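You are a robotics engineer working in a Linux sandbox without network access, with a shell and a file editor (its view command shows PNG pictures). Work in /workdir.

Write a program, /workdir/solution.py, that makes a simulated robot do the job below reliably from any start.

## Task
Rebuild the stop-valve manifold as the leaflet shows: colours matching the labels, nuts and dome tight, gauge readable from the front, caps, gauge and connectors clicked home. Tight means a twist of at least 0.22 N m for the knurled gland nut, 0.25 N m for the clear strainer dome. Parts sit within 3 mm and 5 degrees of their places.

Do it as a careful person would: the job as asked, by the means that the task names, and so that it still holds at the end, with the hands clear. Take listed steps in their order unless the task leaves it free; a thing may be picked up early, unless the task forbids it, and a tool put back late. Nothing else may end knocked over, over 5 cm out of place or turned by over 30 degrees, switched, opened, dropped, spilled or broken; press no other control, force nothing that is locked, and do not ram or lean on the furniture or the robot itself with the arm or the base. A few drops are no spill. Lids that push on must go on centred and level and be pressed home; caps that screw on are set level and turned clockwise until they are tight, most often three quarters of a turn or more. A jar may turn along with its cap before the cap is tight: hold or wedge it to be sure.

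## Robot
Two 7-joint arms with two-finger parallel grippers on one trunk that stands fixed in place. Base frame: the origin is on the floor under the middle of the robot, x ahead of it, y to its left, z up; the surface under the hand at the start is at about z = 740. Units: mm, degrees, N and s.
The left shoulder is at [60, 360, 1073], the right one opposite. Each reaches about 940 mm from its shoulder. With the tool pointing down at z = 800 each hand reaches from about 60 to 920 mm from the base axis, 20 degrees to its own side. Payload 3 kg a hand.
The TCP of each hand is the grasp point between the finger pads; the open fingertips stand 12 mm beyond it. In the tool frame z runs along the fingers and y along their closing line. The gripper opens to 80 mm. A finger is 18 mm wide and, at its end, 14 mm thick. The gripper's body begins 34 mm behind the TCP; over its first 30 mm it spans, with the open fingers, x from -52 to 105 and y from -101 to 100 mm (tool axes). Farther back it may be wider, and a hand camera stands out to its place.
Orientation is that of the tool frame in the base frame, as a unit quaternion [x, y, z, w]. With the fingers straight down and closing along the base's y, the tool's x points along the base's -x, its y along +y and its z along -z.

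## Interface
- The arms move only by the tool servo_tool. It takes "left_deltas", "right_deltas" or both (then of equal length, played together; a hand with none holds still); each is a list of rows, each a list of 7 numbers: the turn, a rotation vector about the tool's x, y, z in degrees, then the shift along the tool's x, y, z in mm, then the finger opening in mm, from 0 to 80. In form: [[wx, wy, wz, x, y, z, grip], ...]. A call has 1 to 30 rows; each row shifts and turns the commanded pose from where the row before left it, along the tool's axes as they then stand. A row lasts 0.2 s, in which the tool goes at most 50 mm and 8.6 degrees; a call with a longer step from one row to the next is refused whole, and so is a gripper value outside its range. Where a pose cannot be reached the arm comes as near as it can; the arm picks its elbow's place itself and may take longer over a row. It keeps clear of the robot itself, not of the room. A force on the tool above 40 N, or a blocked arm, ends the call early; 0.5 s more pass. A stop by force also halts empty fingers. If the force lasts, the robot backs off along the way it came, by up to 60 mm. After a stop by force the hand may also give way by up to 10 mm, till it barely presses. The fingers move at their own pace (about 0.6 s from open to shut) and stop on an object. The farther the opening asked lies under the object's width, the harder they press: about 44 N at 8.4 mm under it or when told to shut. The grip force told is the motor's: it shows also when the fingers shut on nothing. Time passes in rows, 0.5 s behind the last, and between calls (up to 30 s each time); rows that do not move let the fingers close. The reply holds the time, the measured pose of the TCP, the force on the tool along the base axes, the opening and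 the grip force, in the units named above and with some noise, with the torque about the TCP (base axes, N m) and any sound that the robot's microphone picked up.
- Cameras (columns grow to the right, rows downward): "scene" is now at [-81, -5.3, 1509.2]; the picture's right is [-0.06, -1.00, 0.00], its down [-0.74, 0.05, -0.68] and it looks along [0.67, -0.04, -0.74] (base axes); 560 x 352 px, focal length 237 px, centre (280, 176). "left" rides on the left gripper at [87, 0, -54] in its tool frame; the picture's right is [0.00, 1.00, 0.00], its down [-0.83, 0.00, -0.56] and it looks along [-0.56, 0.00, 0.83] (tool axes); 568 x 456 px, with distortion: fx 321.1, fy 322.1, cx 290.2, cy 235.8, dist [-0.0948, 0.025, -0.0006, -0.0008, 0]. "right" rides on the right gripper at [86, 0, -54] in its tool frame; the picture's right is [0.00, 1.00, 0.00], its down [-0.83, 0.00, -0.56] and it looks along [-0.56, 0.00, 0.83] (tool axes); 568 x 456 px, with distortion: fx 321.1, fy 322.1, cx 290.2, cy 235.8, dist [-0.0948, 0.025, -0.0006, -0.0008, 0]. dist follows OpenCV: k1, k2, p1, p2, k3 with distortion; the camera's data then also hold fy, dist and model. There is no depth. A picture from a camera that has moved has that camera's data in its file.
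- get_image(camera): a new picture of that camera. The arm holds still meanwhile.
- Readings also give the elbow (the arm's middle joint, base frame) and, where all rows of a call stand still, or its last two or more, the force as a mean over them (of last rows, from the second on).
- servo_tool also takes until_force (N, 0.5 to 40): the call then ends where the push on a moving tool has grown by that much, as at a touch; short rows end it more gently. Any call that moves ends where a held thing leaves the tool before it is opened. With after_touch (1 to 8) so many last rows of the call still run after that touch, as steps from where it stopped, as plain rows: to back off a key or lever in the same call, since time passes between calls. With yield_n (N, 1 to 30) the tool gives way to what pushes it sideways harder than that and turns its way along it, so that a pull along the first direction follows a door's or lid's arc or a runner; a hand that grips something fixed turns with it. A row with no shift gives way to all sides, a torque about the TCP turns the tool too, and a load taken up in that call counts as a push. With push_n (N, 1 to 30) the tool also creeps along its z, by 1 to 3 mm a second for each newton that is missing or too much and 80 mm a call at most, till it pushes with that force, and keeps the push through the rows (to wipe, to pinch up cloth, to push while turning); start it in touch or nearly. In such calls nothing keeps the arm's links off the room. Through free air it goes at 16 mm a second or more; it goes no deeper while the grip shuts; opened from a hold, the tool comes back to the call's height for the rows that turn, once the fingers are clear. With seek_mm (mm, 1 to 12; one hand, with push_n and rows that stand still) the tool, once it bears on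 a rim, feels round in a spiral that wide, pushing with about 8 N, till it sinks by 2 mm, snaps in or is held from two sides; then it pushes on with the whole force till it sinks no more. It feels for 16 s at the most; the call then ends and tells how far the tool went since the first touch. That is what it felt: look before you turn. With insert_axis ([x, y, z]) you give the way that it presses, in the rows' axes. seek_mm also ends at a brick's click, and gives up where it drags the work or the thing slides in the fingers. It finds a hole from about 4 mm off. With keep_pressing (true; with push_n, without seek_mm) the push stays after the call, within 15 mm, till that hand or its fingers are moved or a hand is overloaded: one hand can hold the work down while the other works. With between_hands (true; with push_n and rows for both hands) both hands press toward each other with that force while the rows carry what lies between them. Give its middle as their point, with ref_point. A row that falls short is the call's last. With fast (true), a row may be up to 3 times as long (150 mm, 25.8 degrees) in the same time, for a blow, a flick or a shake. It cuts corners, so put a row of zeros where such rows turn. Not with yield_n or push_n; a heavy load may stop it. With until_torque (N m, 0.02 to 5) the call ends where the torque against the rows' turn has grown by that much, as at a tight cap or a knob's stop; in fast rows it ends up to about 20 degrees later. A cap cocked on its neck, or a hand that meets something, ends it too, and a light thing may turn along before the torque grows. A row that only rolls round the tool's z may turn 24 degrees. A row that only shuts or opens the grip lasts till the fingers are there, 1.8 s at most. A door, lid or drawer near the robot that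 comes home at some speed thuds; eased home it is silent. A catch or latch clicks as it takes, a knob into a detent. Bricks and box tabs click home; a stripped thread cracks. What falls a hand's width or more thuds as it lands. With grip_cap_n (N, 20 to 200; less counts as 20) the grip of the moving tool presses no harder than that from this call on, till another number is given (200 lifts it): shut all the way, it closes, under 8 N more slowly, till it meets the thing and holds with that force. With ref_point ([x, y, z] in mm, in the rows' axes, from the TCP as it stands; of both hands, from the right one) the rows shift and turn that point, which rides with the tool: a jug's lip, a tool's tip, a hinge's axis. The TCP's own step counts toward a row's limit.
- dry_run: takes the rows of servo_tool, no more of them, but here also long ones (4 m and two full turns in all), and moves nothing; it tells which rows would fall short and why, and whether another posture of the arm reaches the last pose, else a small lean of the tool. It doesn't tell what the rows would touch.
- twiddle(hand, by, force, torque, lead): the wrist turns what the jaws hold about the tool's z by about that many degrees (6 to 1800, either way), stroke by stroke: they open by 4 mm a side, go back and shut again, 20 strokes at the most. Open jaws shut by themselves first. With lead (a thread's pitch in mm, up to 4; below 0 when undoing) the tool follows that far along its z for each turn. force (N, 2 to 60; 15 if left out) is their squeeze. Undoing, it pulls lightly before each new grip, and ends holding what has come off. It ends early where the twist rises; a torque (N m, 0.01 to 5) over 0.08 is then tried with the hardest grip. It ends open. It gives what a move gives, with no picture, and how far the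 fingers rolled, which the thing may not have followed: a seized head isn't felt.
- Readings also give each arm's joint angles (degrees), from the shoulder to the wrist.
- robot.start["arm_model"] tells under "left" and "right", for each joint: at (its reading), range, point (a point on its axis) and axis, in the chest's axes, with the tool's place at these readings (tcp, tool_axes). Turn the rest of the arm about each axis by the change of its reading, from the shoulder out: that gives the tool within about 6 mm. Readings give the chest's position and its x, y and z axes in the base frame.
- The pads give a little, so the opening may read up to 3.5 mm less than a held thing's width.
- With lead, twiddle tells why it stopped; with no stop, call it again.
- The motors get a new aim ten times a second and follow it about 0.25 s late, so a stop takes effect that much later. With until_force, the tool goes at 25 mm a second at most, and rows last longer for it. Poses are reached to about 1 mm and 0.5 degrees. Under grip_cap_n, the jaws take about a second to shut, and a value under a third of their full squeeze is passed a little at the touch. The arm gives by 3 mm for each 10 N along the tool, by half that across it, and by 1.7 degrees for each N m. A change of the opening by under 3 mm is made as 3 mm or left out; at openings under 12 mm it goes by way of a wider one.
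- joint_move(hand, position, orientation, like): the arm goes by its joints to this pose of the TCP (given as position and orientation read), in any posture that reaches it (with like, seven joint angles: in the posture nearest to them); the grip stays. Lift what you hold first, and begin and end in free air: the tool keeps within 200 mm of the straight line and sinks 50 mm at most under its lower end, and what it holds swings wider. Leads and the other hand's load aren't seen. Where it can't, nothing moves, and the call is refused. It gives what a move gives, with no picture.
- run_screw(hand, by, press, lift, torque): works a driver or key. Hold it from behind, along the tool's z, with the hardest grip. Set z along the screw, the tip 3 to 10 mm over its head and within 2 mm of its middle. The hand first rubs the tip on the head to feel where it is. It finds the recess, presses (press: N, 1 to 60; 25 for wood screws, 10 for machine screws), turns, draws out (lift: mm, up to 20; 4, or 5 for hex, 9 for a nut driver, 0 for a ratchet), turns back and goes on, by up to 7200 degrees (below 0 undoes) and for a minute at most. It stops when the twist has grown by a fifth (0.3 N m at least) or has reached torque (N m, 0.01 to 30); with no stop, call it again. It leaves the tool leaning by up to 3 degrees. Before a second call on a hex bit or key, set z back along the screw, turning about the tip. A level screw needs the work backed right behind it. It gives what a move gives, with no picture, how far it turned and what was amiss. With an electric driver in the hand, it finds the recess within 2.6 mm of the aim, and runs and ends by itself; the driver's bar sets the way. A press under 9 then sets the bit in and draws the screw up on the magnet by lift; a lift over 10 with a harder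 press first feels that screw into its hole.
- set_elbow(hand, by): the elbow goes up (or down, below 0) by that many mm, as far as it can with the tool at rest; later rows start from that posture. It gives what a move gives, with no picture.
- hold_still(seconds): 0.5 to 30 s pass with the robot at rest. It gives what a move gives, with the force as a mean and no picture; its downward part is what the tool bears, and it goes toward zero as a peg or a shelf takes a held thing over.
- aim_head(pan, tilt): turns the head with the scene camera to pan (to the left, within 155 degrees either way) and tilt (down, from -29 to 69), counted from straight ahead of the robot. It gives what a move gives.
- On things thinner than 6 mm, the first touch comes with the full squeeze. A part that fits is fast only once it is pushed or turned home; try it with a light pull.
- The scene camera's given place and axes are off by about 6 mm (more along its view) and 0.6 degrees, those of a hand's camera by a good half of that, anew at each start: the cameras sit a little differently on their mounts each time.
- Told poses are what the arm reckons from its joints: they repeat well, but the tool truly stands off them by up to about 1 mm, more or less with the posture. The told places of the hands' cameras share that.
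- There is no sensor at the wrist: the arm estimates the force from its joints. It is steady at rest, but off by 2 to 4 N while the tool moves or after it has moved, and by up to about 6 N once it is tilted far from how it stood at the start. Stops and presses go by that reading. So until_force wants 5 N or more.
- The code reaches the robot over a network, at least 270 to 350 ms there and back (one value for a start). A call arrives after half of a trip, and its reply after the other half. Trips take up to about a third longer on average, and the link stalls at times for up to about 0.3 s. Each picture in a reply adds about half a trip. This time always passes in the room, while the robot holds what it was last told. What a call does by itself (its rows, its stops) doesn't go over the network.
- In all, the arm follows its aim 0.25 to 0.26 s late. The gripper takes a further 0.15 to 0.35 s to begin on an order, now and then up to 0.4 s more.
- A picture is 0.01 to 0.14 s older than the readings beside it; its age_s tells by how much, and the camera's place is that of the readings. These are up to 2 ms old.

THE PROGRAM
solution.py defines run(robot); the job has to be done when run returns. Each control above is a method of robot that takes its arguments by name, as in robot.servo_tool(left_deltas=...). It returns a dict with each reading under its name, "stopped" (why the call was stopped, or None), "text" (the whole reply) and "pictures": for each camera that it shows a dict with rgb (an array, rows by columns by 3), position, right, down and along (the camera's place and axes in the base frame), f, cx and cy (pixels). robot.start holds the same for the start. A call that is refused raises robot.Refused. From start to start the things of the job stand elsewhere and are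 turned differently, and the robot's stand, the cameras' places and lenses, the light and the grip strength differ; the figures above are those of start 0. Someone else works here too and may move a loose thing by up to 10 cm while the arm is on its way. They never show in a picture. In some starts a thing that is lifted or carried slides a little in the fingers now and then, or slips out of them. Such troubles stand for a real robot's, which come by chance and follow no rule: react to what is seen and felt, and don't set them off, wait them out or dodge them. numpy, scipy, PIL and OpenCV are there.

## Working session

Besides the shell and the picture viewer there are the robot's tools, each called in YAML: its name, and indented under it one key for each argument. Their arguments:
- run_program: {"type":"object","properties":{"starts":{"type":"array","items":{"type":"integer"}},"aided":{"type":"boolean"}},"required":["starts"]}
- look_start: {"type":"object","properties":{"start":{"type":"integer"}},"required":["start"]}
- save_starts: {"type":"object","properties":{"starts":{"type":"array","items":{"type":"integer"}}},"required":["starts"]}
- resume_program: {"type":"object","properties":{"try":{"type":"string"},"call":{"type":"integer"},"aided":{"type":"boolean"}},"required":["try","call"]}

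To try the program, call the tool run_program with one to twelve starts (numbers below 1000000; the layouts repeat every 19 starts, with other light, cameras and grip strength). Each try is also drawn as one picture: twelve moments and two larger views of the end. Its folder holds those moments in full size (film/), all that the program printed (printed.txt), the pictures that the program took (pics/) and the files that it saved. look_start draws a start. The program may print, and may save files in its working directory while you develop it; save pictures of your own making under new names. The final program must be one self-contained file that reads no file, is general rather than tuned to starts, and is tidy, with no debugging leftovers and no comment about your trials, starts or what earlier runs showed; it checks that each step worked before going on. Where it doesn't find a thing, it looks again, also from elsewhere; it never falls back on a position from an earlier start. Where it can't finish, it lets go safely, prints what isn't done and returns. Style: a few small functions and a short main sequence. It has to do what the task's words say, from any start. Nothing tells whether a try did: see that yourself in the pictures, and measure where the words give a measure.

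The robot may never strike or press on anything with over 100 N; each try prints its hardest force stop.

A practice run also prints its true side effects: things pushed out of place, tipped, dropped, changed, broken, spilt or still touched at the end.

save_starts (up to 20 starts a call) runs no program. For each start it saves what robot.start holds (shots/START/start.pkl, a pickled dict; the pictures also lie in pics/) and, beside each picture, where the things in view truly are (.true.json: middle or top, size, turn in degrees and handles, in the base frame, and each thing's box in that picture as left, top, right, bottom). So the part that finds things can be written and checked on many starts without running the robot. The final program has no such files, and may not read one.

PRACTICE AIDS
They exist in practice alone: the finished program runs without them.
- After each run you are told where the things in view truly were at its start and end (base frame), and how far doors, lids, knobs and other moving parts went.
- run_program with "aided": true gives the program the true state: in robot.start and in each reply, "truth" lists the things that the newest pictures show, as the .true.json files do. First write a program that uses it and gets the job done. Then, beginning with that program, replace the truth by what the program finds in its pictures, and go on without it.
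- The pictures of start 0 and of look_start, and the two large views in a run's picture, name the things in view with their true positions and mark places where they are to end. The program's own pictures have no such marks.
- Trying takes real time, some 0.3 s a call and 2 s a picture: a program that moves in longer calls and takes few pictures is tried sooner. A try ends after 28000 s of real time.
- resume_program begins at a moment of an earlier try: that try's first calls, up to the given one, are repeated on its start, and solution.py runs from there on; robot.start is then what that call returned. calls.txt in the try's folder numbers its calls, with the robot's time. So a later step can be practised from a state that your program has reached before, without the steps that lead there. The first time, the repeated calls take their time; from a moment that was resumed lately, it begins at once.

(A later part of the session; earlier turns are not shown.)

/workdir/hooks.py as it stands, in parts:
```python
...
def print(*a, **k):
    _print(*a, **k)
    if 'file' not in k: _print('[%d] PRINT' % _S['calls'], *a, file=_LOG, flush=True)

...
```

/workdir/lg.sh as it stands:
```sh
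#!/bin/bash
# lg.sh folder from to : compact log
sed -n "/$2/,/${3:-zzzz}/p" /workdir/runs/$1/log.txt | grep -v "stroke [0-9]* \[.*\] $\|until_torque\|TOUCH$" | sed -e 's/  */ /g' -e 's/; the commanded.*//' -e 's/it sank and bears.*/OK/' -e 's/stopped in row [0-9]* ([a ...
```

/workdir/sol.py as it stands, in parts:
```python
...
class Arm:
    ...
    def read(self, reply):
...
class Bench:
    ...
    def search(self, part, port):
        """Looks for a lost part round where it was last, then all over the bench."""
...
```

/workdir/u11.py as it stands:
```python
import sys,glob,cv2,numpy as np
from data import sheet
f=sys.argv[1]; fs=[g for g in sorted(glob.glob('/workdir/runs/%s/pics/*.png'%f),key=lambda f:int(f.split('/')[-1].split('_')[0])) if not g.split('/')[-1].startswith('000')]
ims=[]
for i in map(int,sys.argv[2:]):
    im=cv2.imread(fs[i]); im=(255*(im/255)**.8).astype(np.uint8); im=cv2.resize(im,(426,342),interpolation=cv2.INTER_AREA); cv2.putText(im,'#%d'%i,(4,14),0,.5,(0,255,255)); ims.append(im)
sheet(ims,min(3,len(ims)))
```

```bash
cd /workdir; ./lg.sh 076_start316 "PLAN dome" "Not done" | cut -c1-230 | head -70; python3 u11.py 076_start316 108 112 115 117 118 121 123 124 125 126 130 131
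```

```text
[421] PLAN dome (0, 130) [743.3 232.9 740. ] lean 0 left yaw -45 tilt 0 h 40 c1 t=840 cpu 0s J3 [-1, 44]
[424] seen #102 [742.9 233.2 740. ] lean 0 spin 0 rate 0.34 last 0.34 
[426] seen #103 [743. 233.5 740. ] lean 0 spin 0 rate 0.36 last 0.37 
[428] seen #104 [743. 233.6 740. ] lean 0 spin 0 rate 0.36 last 0.35 
[429] held [-0.3 0. 42.9] [0.2 0. ] gap 46.4 J [8, 48, 2, 90, -3, 42, -33]
[430] {} [742.3 232.8 898.9] F [ 2.6 1.1 -0.4] gap 30.8 : the held thing left the tool
[430] PRINT dome: it slipped out of the fingers
[431] SEARCH dome [742.4 232.7 882.5]
[442] cands 0.32 [751. 244. 766.] L4; 0.24 [749. 244. 767.] L180; 0.18 [751. 249. 767.] L86; 0.16 [759. 246. 767.] L84; 0.15 [751. 248. 767.] L85;
[442] FOUND [750.7 244.2 766.2] lean 4 #109
[442] truth []
[442] PLAN dome (0, 130) [749.1 243.7 739.8] lean 4 left yaw -15 tilt 0 h 40 c2 t=878 cpu 1s J3 [28, 44]
[445] seen #110 [752.1 244.4 739.7] lean 0 spin 0 rate 0.34 last 0.34 
[447] seen #111 [751.8 244.4 739.7] lean 0 spin 1 rate 0.39 last 0.41 
[449] seen #112 [751.8 244.4 739.7] lean 0 spin 1 rate 0.42 last 0.45 
[450] held [-0.6 0. 43.8] [-0.1 -0. ] gap 46.4 J [10, 49, -1, 89, 1, 42, -6]
[451] {} [751.9 245.1 883.7] F [ 1.6 1.1 -0.1] gap 0.0 : the held thing left the tool
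[451] PRINT dome: it slipped out of the fingers
[451] SEARCH dome [752.5 244.9 866.4]
[462] cands 0.22 [775. 291. 766.] L93; 0.14 [772. 291. 767.] L83; 0.14 [775. 290. 766.] L89; 0.13 [779. 297. 766.] L5; 0.13 [770. 304. 767.] L83;
[462] FOUND [775.2 291.5 765.9] lean 93 #117
[462] truth []
[462] PLAN dome (0, 130) [789.3 313.9 767.2] lean 93 left yaw -122 tilt -55 BANK h 29 c26 STAGE t=935 cpu 2s J3 [28, 44]
[465] seen #118 [790. 313.5 767.7] lean 94 spin 57 rate 0.12 last 0.12 
[465] PRINT dome: it is not where it was seen
[465] SEARCH dome [775.2 291.5 765.9]
[478] cands 0.32 [775. 290. 767.] L80; 0.32 [775. 290. 767.] L83; 0.18 [773. 289. 774.] L92; 0.17 [774. 290. 766.] L89; 0.11 [770. 304. 767.] L85;
[478] FOUND [774.6 289.9 767.2] lean 80 #123
[478] truth []
[478] PLAN dome (0, 130) [761.8 267.1 762.7] lean 80 left yaw -119 tilt 20 h 40 c35 STAGE t=984 cpu 2s J3 [-8, 44]
[481] seen #124 [761. 266.1 763.9] lean 84 spin 52 rate 0.50 last 0.50 
[483] seen #125 [760.3 265.9 762.8] lean 80 spin 54 rate 0.41 last 0.31 
[484] PRINT dome: the left arm stopped: : the force on the tool changed by as much as was asked
[484] SEARCH dome [773. 288.7 767.2]
[498] cands 0.30 [774. 290. 767.] L81; 0.30 [774. 290. 767.] L81; 0.21 [773. 289. 774.] L93; 0.17 [774. 290. 766.] L89; 0.11 [773. 290. 775.] L177;
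[498] FOUND [774.2 289.7 767.1] lean 81 #130
[498] truth []
[498] PLAN dome (0, 130) [761.3 266.9 762.8] lean 81 left yaw -119 tilt 30 h 29 c40 STAGE t=1042 cpu 2s J3 [-4, 44]
[501] seen #131 [761.2 266.2 764. ] lean 84 spin 50 rate 0.46 last 0.46 
[503] seen #132 [761. 266.1 764.3] lean 85 spin 46 rate 0.35 last 0.16 
[503] PRINT dome: it is not where it was seen
[503] PLAN none 0
[503] PRINT dome: none is seen where a hand can take it
[503] PRINT Not done: dome
```

View /workdir/pics/m1.png

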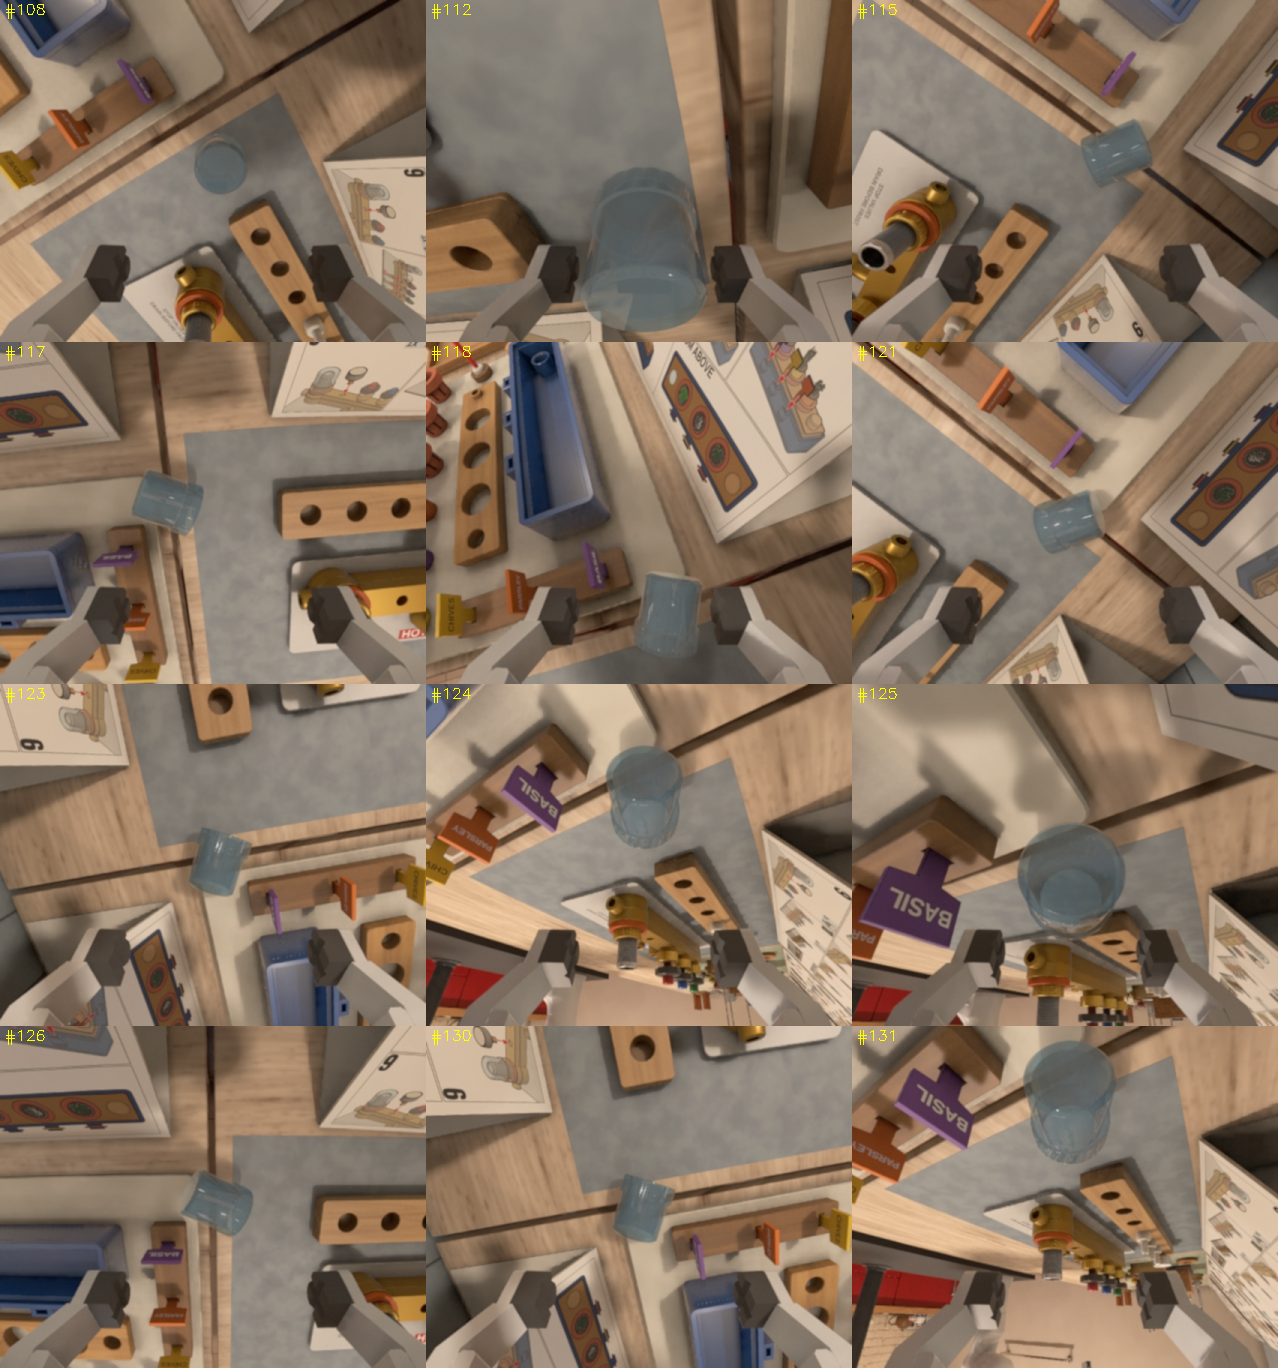

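```bash
cd /workdir; grep -n "^\[48[34]\]" runs/076_start316/log.txt | cut -c1-170; python3 - <<'X'
import glob,re,numpy as np,collections
miss=[];R=collections.defaultdict(list);stops=[]
for f in sorted(glob.glob('runs/0[4-7]*/log.txt')):
    if int(f.split('/')[1][:3])<49: continue
    L=open(f).read().split('\n'); kind=None;k=0
    for i,l in enumerate(L):
        m=re.search(r'PLAN (.*?) \(.*lean (\d+)',l)
        if m: kind=m.group(1).split()[-1]+('' if int(m.group(2))<15 else '-lying'); k=0
        m=re.search(r'seen #(\d+).*rate (\S+) last (\S+)',l)
        if m:
            if 'not where' in L[i+1]: miss.append((f.split('/')[1],kind,k,float(m.group(2)),float(m.group(3))))
            else: R[kind,k].append((float(m.group(3)),f.split('/')[1],m.group(1)))
            k+=1
        if 'arm stopped' in l: stops.append((f.split('/')[1],kind,k,re.sub(' +',' ',L[i-1])[:130]))
for x in miss: print(x)
for key in sorted(R):
    if key[1]<2:
        v=sorted(R[key]); print(key,len(v),'median %.2f'%v[len(v)//2][0],'lowest',v[:4])
for s in stops: print(s)
X
```

```text
204:[483]   seen #125 [760.3 265.9 762.8] lean 80 spin 54 rate 0.41 last 0.31 
205:[484]     servo_tool {'until_force': 9} [780.7 300.4 782.6] F [0.8 0.  3.1] gap 58.8 stopped in row 11 (left hand): TOUCH
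206:[484] PRINT dome: the left arm stopped: stopped in row 11 (left hand): the force on the tool changed by as much as was asked; the commanded pose now lies on the row's
207:[484] SEARCH dome [773.  288.7 767.2]
('056_start12', 'handwheel', 1, 0.22, 0.0)
('056_start9', 'handwheel', 1, 0.21, 0.0)
('058_start123', 'cap', 1, 0.23, 0.0)
('059_start209', 'handwheel', 1, 0.24, 0.0)
('059_start213', 'handwheel', 1, 0.22, 0.0)
('060_start217', 'dome', 1, 0.26, 0.01)
('060_start220', 'strainer-lying', 1, 0.25, 0.2)
('068_start303', 'ring', 1, 0.28, 0.0)
('068_start305', 'nut', 1, 0.28, 0.0)
('068_start308', 'handwheel', 1, 0.22, 0.0)
('075_start309', 'nut', 1, 0.27, 0.0)
('076_start316', 'dome-lying', 0, 0.12, 0.12)
('076_start316', 'dome-lying', 1, 0.35, 0.16)
('cap', 0) 158 median 0.62 lowest [(0.27, '060_start220', '174'), (0.49, '059_start212', '83'), (0.49, '065_start215', '16'), (0.49, '068_start307', '83')]
('cap', 1) 157 median 0.62 lowest [(0.36, '065_start215', '17'), (0.42, '068_start307', '84'), (0.44, '068_start308', '96'), (0.5, '059_start212', '84')]
('cap-lying', 0) 3 median 0.59 lowest [(0.53, '066_start215', '13'), (0.59, '066_start215', '5'), (0.65, '065_start215', '5')]
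('cap-lying', 1) 3 median 0.60 lowest [(0.47, '066_start215', '14'), (0.6, '065_start215', '6'), (0.62, '066_start215', '6')]
('cartridge', 0) 151 median 0.48 lowest [(0.3, '060_start215', '42'), (0.35, '049_start1', '36'), (0.36, '060_start215', '24'), (0.38, '049_start6', '41')]
('cartridge', 1) 151 median 0.50 lowest [(0.29, '056_start16', '37'), (0.32, '060_start215', '31'), (0.32, '076_start320', '37'), (0.33, '060_start215', '43')]
('cartridge-lying', 0) 11 median 0.35 lowest [(0.28, '064_start219', '13'), (0.3, '062_start217', '5'), (0.3, '063_start217', '13'), (0.31, '063_start217', '5')]
('cartridge-lying', 1) 11 median 0.38 lowest [(0.24, '062_start217', '6'), (0.33, '064_start219', '6'), (0.34, '062_start217', '13'), (0.34, '062_start217', '20')]
('connector', 0) 147 median 0.58 lowest [(0.32, '058_start18', '140'), (0.37, '060_start215', '276'), (0.38, '059_start214', '121'), (0.38, '076_start318', '121')]
('connector', 1) 147 median 0.55 lowest [(0.32, '058_start18', '141'), (0.33, '056_start16', '124'), (0.35, '056_start16', '119'), (0.36, '068_start303', '132')]
('connector-lying', 0) 2 median 0.62 lowest [(0.49, '060_start219', '158'), (0.62, '060_start219', '150')]
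('connector-lying', 1) 2 median 0.41 lowest [(0.39, '060_start219', '159'), (0.41, '060_start219', '151')]
('dome', 0) 63 median 0.36 lowest [(0.2, '056_start12', '110'), (0.23, '058_start161', '105'), (0.23, '068_start304', '120'), (0.26, '068_start307', '105')]
('dome', 1) 62 median 0.43 lowest [(0.22, '068_start304', '121'), (0.24, '056_start16', '103'), (0.25, '056_start12', '111'), (0.26, '058_start18', '120')]
('dome-lying', 0) 3 median 0.46 lowest [(0.28, '057_start9', '34'), (0.46, '076_start316', '131'), (0.5, '076_start316', '124')]
('dome-lying', 1) 2 median 0.34 lowest [(0.31, '076_start316', '125'), (0.34, '057_start9', '35')]
('gauge', 0) 56 median 0.49 lowest [(0.41, '049_start2', '110'), (0.42, '075_start310', '110'), (0.42, '076_start318', '110'), (0.43, '060_start220', '283')]
('gauge', 1) 56 median 0.53 lowest [(0.38, '060_start215', '260'), (0.42, '075_start310', '117'), (0.43, '056_start16', '108'), (0.44, '059_start214', '111')]
('gauge-lying', 0) 1 median 0.45 lowest [(0.45, '060_start220', '302')]
('gauge-lying', 1) 1 median 0.44 lowest [(0.44, '060_start220', '303')]
('handwheel', 0) 150 median 0.51 lowest [(0.25, '056_start10', '72'), (0.3, '075_start313', '57'), (0.31, '060_start215', '83'), (0.34, '058_start207', '63')]
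('handwheel', 1) 145 median 0.50 lowest [(0.21, '059_start211', '70'), (0.29, '059_start210', '78'), (0.3, '068_start306', '78'), (0.3, '075_start313', '58')]
('nut', 0) 176 median 0.68 lowest [(0.56, '056_start16', '47'), (0.56, '059_start212', '52'), (0.56, '075_start312', '55'), (0.57, '060_start215', '66')]
('nut', 1) 174 median 0.64 lowest [(0.47, '056_start16', '48'), (0.48, '058_start207', '56'), (0.48, '075_start309', '60'), (0.5, '076_start320', '48')]
('ring', 0) 54 median 0.65 lowest [(0.38, '058_start161', '90'), (0.41, '058_start18', '104'), (0.43, '068_start304', '98'), (0.44, '068_start303', '98')]
('ring', 1) 53 median 0.59 lowest [(0.33, '058_start161', '91'), (0.36, '059_start210', '99'), (0.37, '049_start1', '94'), (0.39, '060_start215', '227')]
('strainer', 0) 68 median 0.50 lowest [(0.37, '058_start18', '113'), (0.43, '049_start6', '104'), (0.44, '075_start312', '102'), (0.45, '068_start303', '104')]
('strainer', 1) 68 median 0.55 lowest [(0.35, '058_start18', '114'), (0.36, '049_start6', '105'), (0.43, '075_start310', '100'), (0.45, '071_start304', '9')]
('strainer-lying', 0) 15 median 0.42 lowest [(0.35, '060_start220', '190'), (0.37, '060_start220', '269'), (0.39, '060_start220', '222'), (0.39, '060_start220', '237')]
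('strainer-lying', 1) 14 median 0.41 lowest [(0.24, '060_start220', '191'), (0.24, '060_start220', '262'), (0.25, '060_start220', '230'), (0.25, '060_start220', '238')]
('062_start217', 'cartridge-lying', 2, "[17] servo_tool {'until_force': 9} [756.7 57.2 773.2] F [-0.4 -0.6 2. ] gap 65.1 stopped in row 9 (left hand): TOUCH")
('062_start217', 'cartridge-lying', 2, "[35] servo_tool {'until_force': 9} [756. 58.1 770.8] F [-0.9 0.3 2.2] gap 65.1 stopped in row 11 (left hand): TOUCH")
('062_start217', 'cartridge-lying', 2, "[54] servo_tool {'until_force': 9} [754.8 58. 770.7] F [-1.9 -2.8 2.9] gap 65.1 stopped in row 11 (right hand): TOUCH")
('068_start304', 'strainer', 2, "[452] servo_tool {'until_force': 9} [945.1 299.7 827.2] F [-0.9 1. -0.4] gap 36.8 stopped in row 7 (left hand): the arm was blocke")
('071_start304', 'strainer', 2, "[7] servo_tool {'until_force': 9} [946.6 297.1 806.3] F [-1.6 -1.2 -0.3] gap 36.8 stopped in row 12 (left hand): the arm was block")
('071_start304', 'strainer', 2, "[24] servo_tool {'until_force': 9} [944.6 299.4 818.2] F [-1.3 0.6 -0.3] gap 37.2 stopped in row 9 (left hand): the arm was blocke")
('076_start316', 'dome-lying', 2, "[484] servo_tool {'until_force': 9} [780.7 300.4 782.6] F [0.8 0. 3.1] gap 58.8 stopped in row 11 (left hand): TOUCH")
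```

```bash
cd /workdir; wc -l src/*.py; cat src/i_job.py
```

```text
  101 src/a_head.py
  168 src/b_view.py
  184 src/c_shapes.py
  125 src/d_match.py
   54 src/d_search.py
  120 src/e_room.py
  224 src/f_arm.py
  254 src/g_plan.py
  191 src/h_bench.py
  294 src/i_job.py
 1715 total


# ---------------------------------------------------------------- handling a part

def approach(bench, part, grasp):
    """Comes down on a part, checking its place on the way."""
    arm, space, views = grasp.arm, bench.space(), []
    bench.park(arm)
    part.lost = True
    arm.travel(raised(grasp.station(part), 110), space)
    arm.grip(grasp.opening)
    for rise in (110, 42, 0):
        if views:
            arm.move(raised(grasp.station(part), rise), 12 if rise else 4, until_force=9)
        views.append(arm.look())
        seen, _ = part.observed(views, 6.5 if rise > 100 else 1.5)
        if seen.pose.rot[:, 2] @ part.pose.rot[:, 2] < 0.8:
            raise Trouble("it does not lie as it was seen")
        if rate(views[-1:], seen.visible, seen.pose)[0] > bench.SEEN:
            part.pose = seen.pose
        elif rise and not bench.space(part).hides(part.middle, views[-1].pos):
            raise Trouble("it is not where it was seen")


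def pick(bench, part, grasp):
    arm = grasp.arm
    approach(bench, part, grasp)
    arm.grip(0)
    if abs(arm.gap + 1.1 - grasp.width) > 2:
        raise Trouble("the fingers missed it")
    arm.load, arm.grasp, arm.held = part, grasp, grasp.held(part, arm.station)
    arm.clicked, part.searches = False, 0


def rake(bench, part, hook, end):
    """Draws the ring out of a corner, with the shut fingertips in its hole."""
    approach(bench, part, hook)
    start = hook.arm.station
    hook.arm.go(end.station(part), 4, until_force=10)
    part.pose, part.lost = part.pose.shifted(0.85 * (hook.arm.station - start)[:3]), False
    hook.arm.withdraw()


def in_hand(kind, held, view):
    """The pose of a held part to the tool, corrected if the view shows that it has slid or turned."""
    pose, slides = view.tool.outer(held), np.arange(-12, 3.1, 0.5)[:, None] * UP
    x, y, z = view.tool.rot.T
    ways = np.array([np.r_[3 * x, 0, 0, 0], np.r_[3 * z, 0, 0, 0], np.r_[0, 0, 0, 4 * y]])
    slide = slides[rate([view], kind.body, pose, slides).argmax()]
    slid = refine([view], kind.body, pose.shifted(slide), ways, (5, 3, 2))
    before, after = (rate([view], kind.body, pose)[0] for pose in (pose, slid))
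    if after > max(Bench.SEEN, 1.25 * before):
        pose = slid
    elif before < Bench.SEEN / 2:
        raise Trouble("it sits askew in the fingers")
    if kind == WHEEL:
        pose = Pose(pose.pos, refine([view], kind.body, pose, freedoms((2, 2, 0), (0, 0, 10)), (3, 2, 1.5)).rot)
    return view.tool.inner(read_dial([view], pose) if kind == GAUGE else pose)


def set_down(bench, arm):
    """Puts the held part on a clearing, upright if the wrist can do that."""
    part, space = arm.load, bench.space()
    _, station = cheapest(restings(arm.grasp, part.kind, arm.held, bench.clearings(part), space))
    if station is None:
        raise Trouble("there is no room to put it down")
    arm.travel(raised(station, 20), space)
    arm.go(raised(station, -2.5), 1.5, until_force=6)
    arm.withdraw()
    if part.pose.lean < 4:
        part.pose, part.lost, part.square = Pose(np.r_[part.pose.pos[:2], TABLE], part.pose.plumbed().rot), False, True


def facing(bench, arm, foot, yaw):
    """The station, at about a yaw, that stands the held part on a point, turned as it belongs on the manifold."""
    period = arm.load.kind.period
    spin = heading(tool_at(holding(arm.held, foot, yaw)).outer(arm.held).rot[:, 0]) - heading(bench.manifold.rot[:, 0])
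    return holding(arm.held, foot, yaw - (wrap(spin, period) if period else 0))


def line_up(bench, arm, port):
    """Brings the held part just over its port by sight. Returns the station that would seat it."""
    kind, space = arm.load.kind, bench.space()
    clear = bench.mouth(port) - kind.seat
    _, yaw = seating(arm.grasp, kind, arm.held, bench.seat(kind, port), space)
    if yaw is None:
        raise Trouble("the hand cannot bring it to its port")
    station = holding(arm.held, bench.seat(kind, port).pos, yaw)
    arm.travel(raised(station, clear + 70), space)
    views = [arm.look()]
    arm.move(raised(station, clear + 28), 20, until_force=12)
    views.append(arm.look())
    if not kind.wall:
        arm.held = in_hand(kind, arm.held, views[-1])
    bench.sight(port, [view.without(view.tool.outer(arm.held).apply(shell(kind.body, 6))) for view in views])
    station = facing(bench, arm, bench.seat(kind, port).pos, yaw)
    for rise in (14, 5):
        arm.move(raised(station, clear + rise), 6)
    return station


def insert(bench, arm, port):
    """Lowers the held part into its port, feeling for the hole where it meets the rim."""
    kind = arm.load.kind
    for _ in range(2):
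        station = line_up(bench, arm, port)
        arm.sink(station, 6)
        for feel in ({}, {"seek_mm": 4}, {"seek_mm": 4}):
            if arm.station[2] - station[2] > kind.travel + 2.5:
                arm.servo([arm.STILL] * 8, push_n=10, insert_axis=(-arm.tool.rot[2]).tolist(), **feel)
        if arm.station[2] - station[2] < kind.travel + 3.5 or arm.clicked or arm.resists():
            return
    raise Trouble("it does not go into its port")


def press(bench, arm, port):
    """Presses the held part down its port, the gauge with its dial set right. Returns whether it clicked."""
    if not arm.clicked and arm.load.kind == GAUGE:
        arm.held = in_hand(GAUGE, arm.held, arm.look())
        arm.go(facing(bench, arm, arm.tool.outer(arm.held).pos, arm.station[3]), until_force=20)
    if not arm.clicked:
        arm.sink(raised(arm.station, bench.seat(arm.load.kind, port).pos[2] - arm.load.pose.pos[2]), 28)
    return arm.clicked


def screw(bench, arm, port):
    """Turns the held nut or dome on, stroke by stroke. Returns whether it came tight."""
    kind = arm.load.kind
    height, width = kind.grips[0]
    point = bench.seat(kind, port).pos + (height + 4.5) * UP
    start = station_at(point, arm.middle_yaw(point) + 120)
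    turned = stops = 0
    while turned < 1700:
        arm.grip(width + 10)
        arm.roll(start[3])
        arm.move(start, 5, within=1.5, until_force=12)
        arm.grip(0)
        if abs(arm.gap + 1.1 - width) > 2.5:
            raise Trouble("the fingers do not hold it")
        stops = stops + 1 if arm.roll(start[3] - 240, lead=2, until_torque=0.3 if turned > 1000 else 0.4) else 0
        turned += start[3] - arm.station[3]
        if stops >= (2 if turned > 1000 else 4):
            return True
    return False


def coax(bench, part, port):
    """Pushes down the ring that sticks on its neck; if it hangs on the rim, presses it level and slides it off."""
    space, seat = bench.space(part), bench.seat(SEAL, port)
    hung = part.pose.lean > 13 or bench.rise(part, port) > 13
    opening, top = 27 if hung else 2 * SEAL.wall, seat.pos + (SEAL.travel + SEAL.height + 12) * UP
    offset = (seat.pos - part.middle) * (1, 1, 0)
    way = unit(offset - 30 * part.pose.rot[:, 2] * (1, 1, 0))
    options = [(arm, station_at(top, yaw)) for arm in bench.arms for yaw in arm.yaws(top, heading(way) + 90, 20)]
    _, (arm, station) = cheapest((arm.strain(station, opening, space) + 20 * abs(tool_at(station).rot[:, 0] @ way),
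                                  (arm, station)) for arm, station in options)
    bench.park(arm)
    part.lost = True
    arm.travel(raised(station, 30), space)
    arm.grip(opening)
    arm.sink(raised(station, -SEAL.travel), 8 if hung else 12)
    if hung:
        slide = [np.r_[0, 0, 0, 0.4 * way @ arm.tool.rot]] * int(min(norm(offset) + 3, 10) / 0.4)
        arm.servo([arm.STILL] * 5 + slide, push_n=8)
    arm.withdraw()
    inspect(bench, arm, part, port)


def inspect(bench, arm, part, port):
    """Looks where a part that was let go on its port has come to rest."""
    pose = bench.seen_on(part.kind, port, [arm.look()])
    if pose:
        part.pose, part.lost = pose, False


def secure(bench, arm, port, caught):
    """Drives home the held part that sits on its port, and lets go. Returns whether it is home."""
    part, kind = arm.load, arm.load.kind
    if kind.clicks or kind.screws:
        home = screw(bench, arm, port) if kind.screws else press(bench, arm, port) or caught
        arm.withdraw()
        return home
    arm.withdraw()
    inspect(bench, arm, part, port)
    return False


# ---------------------------------------------------------------- the job

def free_hands(bench):
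    """Puts down what a hand still holds after a trouble."""
    for arm in bench.arms:
        if arm.load:
            set_down(bench, arm)
        arm.release()


def look_over(bench, study):
    """Has pictures of the whole bench studied, from other places too if need be; returns whether that worked."""
    for rows in ((410, 700), (470, 650)):
        try:
            study(bench.sweep(*rows))
            return True
        except Trouble as trouble:
            print(trouble)
    return False


def take_stock(bench, kind, port):
    """Looks again for the manifold if it has moved, and for lost parts; more often for those of the kind wanted."""
    if bench.shifted:
        bench.park()
        if not look_over(bench, bench.relocate):
            raise Stuck("its port cannot be found")
    for part in bench.loose:
        if part.lost and part.searches < (3 if part.kind == kind else 1):
            bench.search(part, port if part.kind == kind else None)


def carry_out(bench, move, port):
    """Takes a part to a clearing or to its port. Returns whether it is home."""
    arm, on_port = move.grasp.arm, bench.rise(move.part, port) < 25
    pick(bench, move.part, move.grasp)
    if on_port and arm.resists():
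        return secure(bench, arm, port, caught=True)
    if not move.direct:
        set_down(bench, arm)
        return False
    insert(bench, arm, port)
    return secure(bench, arm, port, caught=False)


def advance(bench, kind, port):
    """Makes one move toward filling a port. Returns the part once it is home."""
    parts = [part for part in bench.loose if part.kind == kind]
    known = [part for part in parts if not part.lost]
    placed = [part for part in known if bench.rise(part, port) < 25]
    if placed and bench.rise(placed[0], port) < 3 and not (kind.clicks or kind.screws):
        return placed[0]
    if placed and kind.wall:
        return coax(bench, placed[0], port)
    move = plan(bench, placed or known, port)
    cornered = kind.wall and known and not placed and known[0].level and move.awkward and move.part in (None, known[0])
    hooks = cornered and raking(bench, known[0])
    if hooks:
        return rake(bench, known[0], *hooks)
    if move.part:
        return move.part if carry_out(bench, move, port) else None
    for part in parts:
        part.lost = True
    raise (Trouble if any(part.searches < 3 for part in parts) else Stuck)("none is seen where a hand can take it")


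def fit(bench, kind, port):
    """Does one step of the leaflet, recovering from troubles; returns whether its part is home."""
    for _ in range(14):
        try:
            free_hands(bench)
            take_stock(bench, kind, port)
            part = advance(bench, kind, port)
        except Trouble as trouble:
            print(f"{kind.name}: {trouble}")
            if isinstance(trouble, Stuck):
                break
            for arm in bench.arms:
                arm.shunned = np.vstack([arm.shunned, arm.goal])
            continue
        if part:
            bench.loose.remove(part)
            bench.fitted += seated(kind, port)
            return True
    return False


def stand_clear(bench):
    for _ in range(3):
        try:
            free_hands(bench)
            return bench.park()
        except Trouble as trouble:
            print(trouble)


def run(robot):
    bench = Bench(robot)
    if not look_over(bench, bench.survey):
        print("Not done: the whole job")
        return
    unfinished = set()
    for kind, port in bench.steps:
        if bench.shifted or port in unfinished or not fit(bench, kind, port):
            unfinished.add(port)
            print(f"Not done: {kind.name}")
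    stand_clear(bench)
```

```bash
cd /workdir; cat src/h_bench.py
```

```text
# ---------------------------------------------------------------- what is known of the bench

class Bench:
    SEEN = 0.2  # the rating from which a thing counts as seen

    def __init__(self, robot):
        self.arms = Arm(robot, "left"), Arm(robot, "right")
        self.loose, self.fitted, self.scenery = [], (), painted([])
        self.manifold, self.shifted = None, False
        self.first_views, self.first_parts = [], []

    def sweep(self, near=410, far=700):
        """Pictures of the whole bench from above, in two rows by each hand."""
        views = {}
        for arm in self.arms:
            arm.move(raised(arm.station, max(0, 1030 - arm.station[2])), within=8)
            arm.move(arm.rest, within=8)
        for arm in self.arms:
            arm.grip(80)
            views[arm] = []
            for x, y in [(near, y) for y in range(350, -1, -70)] + [(far, y) for y in range(0, 351, 70)]:
                arm.move(station_at((x, arm.side * y, 1030)), within=4)
                views[arm].append(arm.look())
            arm.move(arm.rest, within=8)
        return views

    def survey(self, by_arm):
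        """Seats the cameras, then finds the manifold, its labels, the parts and the heights of all else."""
        for arm, views in by_arm.items():
            arm.mount, arm.white = calibrate(views), paper_white(views)
            for view in views:
                view.white = arm.white
        focus = Focus(sum(by_arm.values(), []))
        self.find_manifold(focus)
        self.steps = leaflet(read_labels(focus.views, self.manifold))
        kinds = [kind for kind, _ in self.steps]
        for kind in dict.fromkeys(kinds):
            found = self.find(kind, focus, [standing(kind)], kinds.count(kind))
            self.loose += found + [Part(kind, self.manifold, lost=True) for _ in range(kinds.count(kind) - len(found))]
        self.chart(relief(focus.views), leaflets(focus.views, self.manifold.pos[0] + 145))
        self.first_views, self.first_parts = [view.without() for view in focus.views], [*map(replace, self.loose)]

    def chart(self, heights, boards):
        """Keeps the heights of what is neither manifold nor part, and where the table is bare."""
        self.bare = np.abs(heights - TABLE) < 6
        heights = filled(heights, heights > 0)
        heights[cv2.dilate(painted([self.manifold.apply(CASTING)]), disc(6)) + cv2.dilate(boards, disc(24)) > 0] = 0
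        heights[(cv2.dilate(boards, np.ones((25, 71))) > 0) & (heights < TABLE + 45)] = 0
        for part in self.known():
            near = cv2.dilate(painted([part.points()]), disc(16)) > 0
            heights[near] = np.minimum(heights[near], TABLE + 21 * part.sunk)
        self.scenery = np.maximum(heights * (heights > TABLE + 10), boards)

    def known(self):
        return [part for part in self.loose if not part.lost]

    def space(self, *without):
        clouds = [self.manifold.apply(points) for points in (CASTING, shell(PORTS + self.fitted, 1.4))]
        return Space(painted(clouds + [part.points() for part in self.known() if part not in without]), self.scenery)

    def clearings(self, part):
        """Three spots of bare table within both arms' reach, the roomiest first."""
        room = CELL * ndimage.distance_transform_edt(self.space(part).heights == 0)
        firm = ndimage.uniform_filter(self.bare.astype(float), 25) > 0.9
        spots = ground((380, 560, -140, 140), 20, TABLE).reshape(-1, 3)
        worth = np.minimum(room[cells_of(spots)], 100) * firm[cells_of(spots)] - norm(spots - part.middle, axis=1) / 30
        chosen = []
        for spot in spots[np.argsort(-worth)[:np.sum(worth > 0.5 * worth.max())]]:
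            chosen += [spot] * all(norm(spot - other) >= 80 for other in chosen)
        return chosen[:3]

    def park(self, but=None):
        """Brings the arms to rest in a good posture; one may stay out if its posture is good."""
        for arm in self.arms:
            if (arm is not but or arm.twisted) and norm(arm.station - arm.rest) > 10:
                arm.travel(arm.rest, self.space())
            if arm.twisted:
                arm.untwist()

    # ------------------------------------------------------------ the manifold

    def seat(self, kind, port):
        return self.manifold.outer(Pose(np.array([*port, kind.seat])))

    def rise(self, part, port):
        """How far a part sits above its seat; infinite if it is not on the port."""
        offset = self.seat(part.kind, port).local(part.pose.pos)
        reach, lean = (8, 45) if part.kind.wall else (5, 12)
        return offset[2] if norm(offset[:2]) < reach and part.pose.lean < lean else np.inf

    def mouth(self, port):
        """The height of what stands highest on a port."""
        return max(ring.top for ring in PORTS + self.fitted if (ring.x, ring.y) == port)

    def find_manifold(self, focus):
        body, ways = PORTS + self.fitted, freedoms((8, 8, 2), (0, 0, 3))
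        poses = focus.proposals(body, [Pose(TABLE * UP, turn([0, 0, yaw])) for yaw in range(-24, 25, 3)], 3)
        pose, rating = max((settle(best_views(focus.views, pose.pos), body, pose, ways) for pose in poses),
                           key=lambda pair: pair[1])
        if rating < 1.5 * self.SEEN:
            raise Trouble("the manifold was not found")
        self.manifold, self.shifted = pose, False

    def relocate(self, by_arm):
        self.find_manifold(Focus(sum(by_arm.values(), [])))

    def sight(self, port, views, cover=()):
        """Corrects the manifold's pose from near views of a port."""
        body = tuple(replace(ring, drawn=ring.drawn and np.hypot(ring.x - port[0], ring.y - port[1]) < 100)
                     for ring in PORTS + self.fitted) + hiding(cover)
        pose, rating = settle(views, body, self.manifold, freedoms((5, 5, 2 * (len(views) > 1)), (0, 0, 0.7)), 6.5)
        if rating < 0.7 * self.SEEN:
            self.shifted = True
            raise Trouble("the manifold is not where it was seen")
        self.manifold = pose

    def seen_on(self, kind, port, views):
        """The pose in which views show a part on its port, or None."""
        body, rises = seated(kind, port), np.arange(-3, 25, 0.5)
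        self.sight(port, views, body)
        seat = self.seat(kind, port)
        ratings = rate(views, body + hiding(PORTS + self.fitted), self.manifold, rises[:, None] * UP)
        pose, rating = seat.shifted(rises[ratings.argmax()] * UP), ratings.max()
        if kind.wall:
            pose, rating = max((pose, rating), cocked(views, seat), key=lambda pair: pair[1])
        return pose if rating > 1.4 * self.SEEN else None

    # ------------------------------------------------------------ finding parts

    def supported(self, part, space):
        """Whether a find rests on something and is not within a known thing."""
        points = part.points()
        heights, cells = points[:, 2], cells_of(points)
        buried = np.mean((heights < np.maximum(space.things[cells], TABLE) - 4)[heights < part.middle[2]])
        return buried < 0.4 and np.min(heights - np.maximum(space.heights[cells], TABLE)) < 12

    def foreign(self, part, rating):
        """Whether a find is something else: the survey showed it as well, with all parts of its kind elsewhere."""
        away = [not other.lost and norm(other.middle - part.middle) > 30
                for other in self.first_parts if other.kind == part.kind]
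        views = best_views(self.first_views, part.middle)
        return bool(away) and all(away) and rate(views, part.visible, part.pose)[0] > rating / 2

    def find(self, kind, focus, groups, count):
        """Up to so many parts of a kind, the best seen first; each group of poses is tried by itself."""
        found, space, square = [], self.space(), len(groups) == 1
        span = 20.5 if kind.tall and not square else 4.5
        floors = cv2.erode(space.things, disc(4)), np.maximum(cv2.dilate(space.heights, disc(16)), TABLE + 7 * square)
        for poses in groups:
            for pose in focus.proposals(Part(kind, poses[0]).visible, poses, count + 7, floors):
                part = Part(kind, pose, square=square)
                views = best_views(focus.views, part.middle)
                part, rating = part.observed(views, span, (5, 3, 2, 1.5))
                seen = rating > self.SEEN and tints(views, part.visible, part.pose).min() > 0.07
                if seen and self.supported(part, space) and not self.foreign(part, rating):
                    found.append((rating * exactness(views, part.visible, part.pose), part))
        return [part for _, part in sorted(found, key=lambda pair: -pair[0])[:count]]

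    def look_round(self, point):
        """Views of a point from several sides."""
        space, views = self.space(), []
        arm = max(self.arms, key=lambda arm: (len(arm.viewpoints(point, space)), arm.side * point[1]))
        for station in arm.viewpoints(point, space):
            self.park(arm)
            arm.travel(station, space)
            arm.grip(80)
            views.append(arm.look())
        return views

    def find_near(self, kind, port, point):
        """The pose of a part that lies round a point or on its port there, or None."""
        views = self.look_round(np.r_[point[:2], TABLE + 15])
        if len(views) < 2:
            return None
        near_port = port and norm((self.seat(kind, port).pos - point)[:2]) < 60
        pose = near_port and self.seen_on(kind, port, views)
        area = np.repeat(np.round(point[:2]), 2) + (-160, 160, -160, 160)
        return pose or next((part.pose for part in self.find(kind, Focus(views, area), fallen(kind), 1)), None)

    def search(self, part, port):
        """Looks for a lost part round where it was last, then all over the bench."""
        part.searches += 1
        pose = self.find_near(part.kind, port, part.middle)
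        if not pose:
            self.park()
            for guess in self.find(part.kind, Focus(sum(self.sweep().values(), [])), fallen(part.kind), 1):
                pose = self.find_near(part.kind, port, guess.middle) or guess.pose
        if pose:
            part.pose, part.lost, part.square = pose, False, False
```

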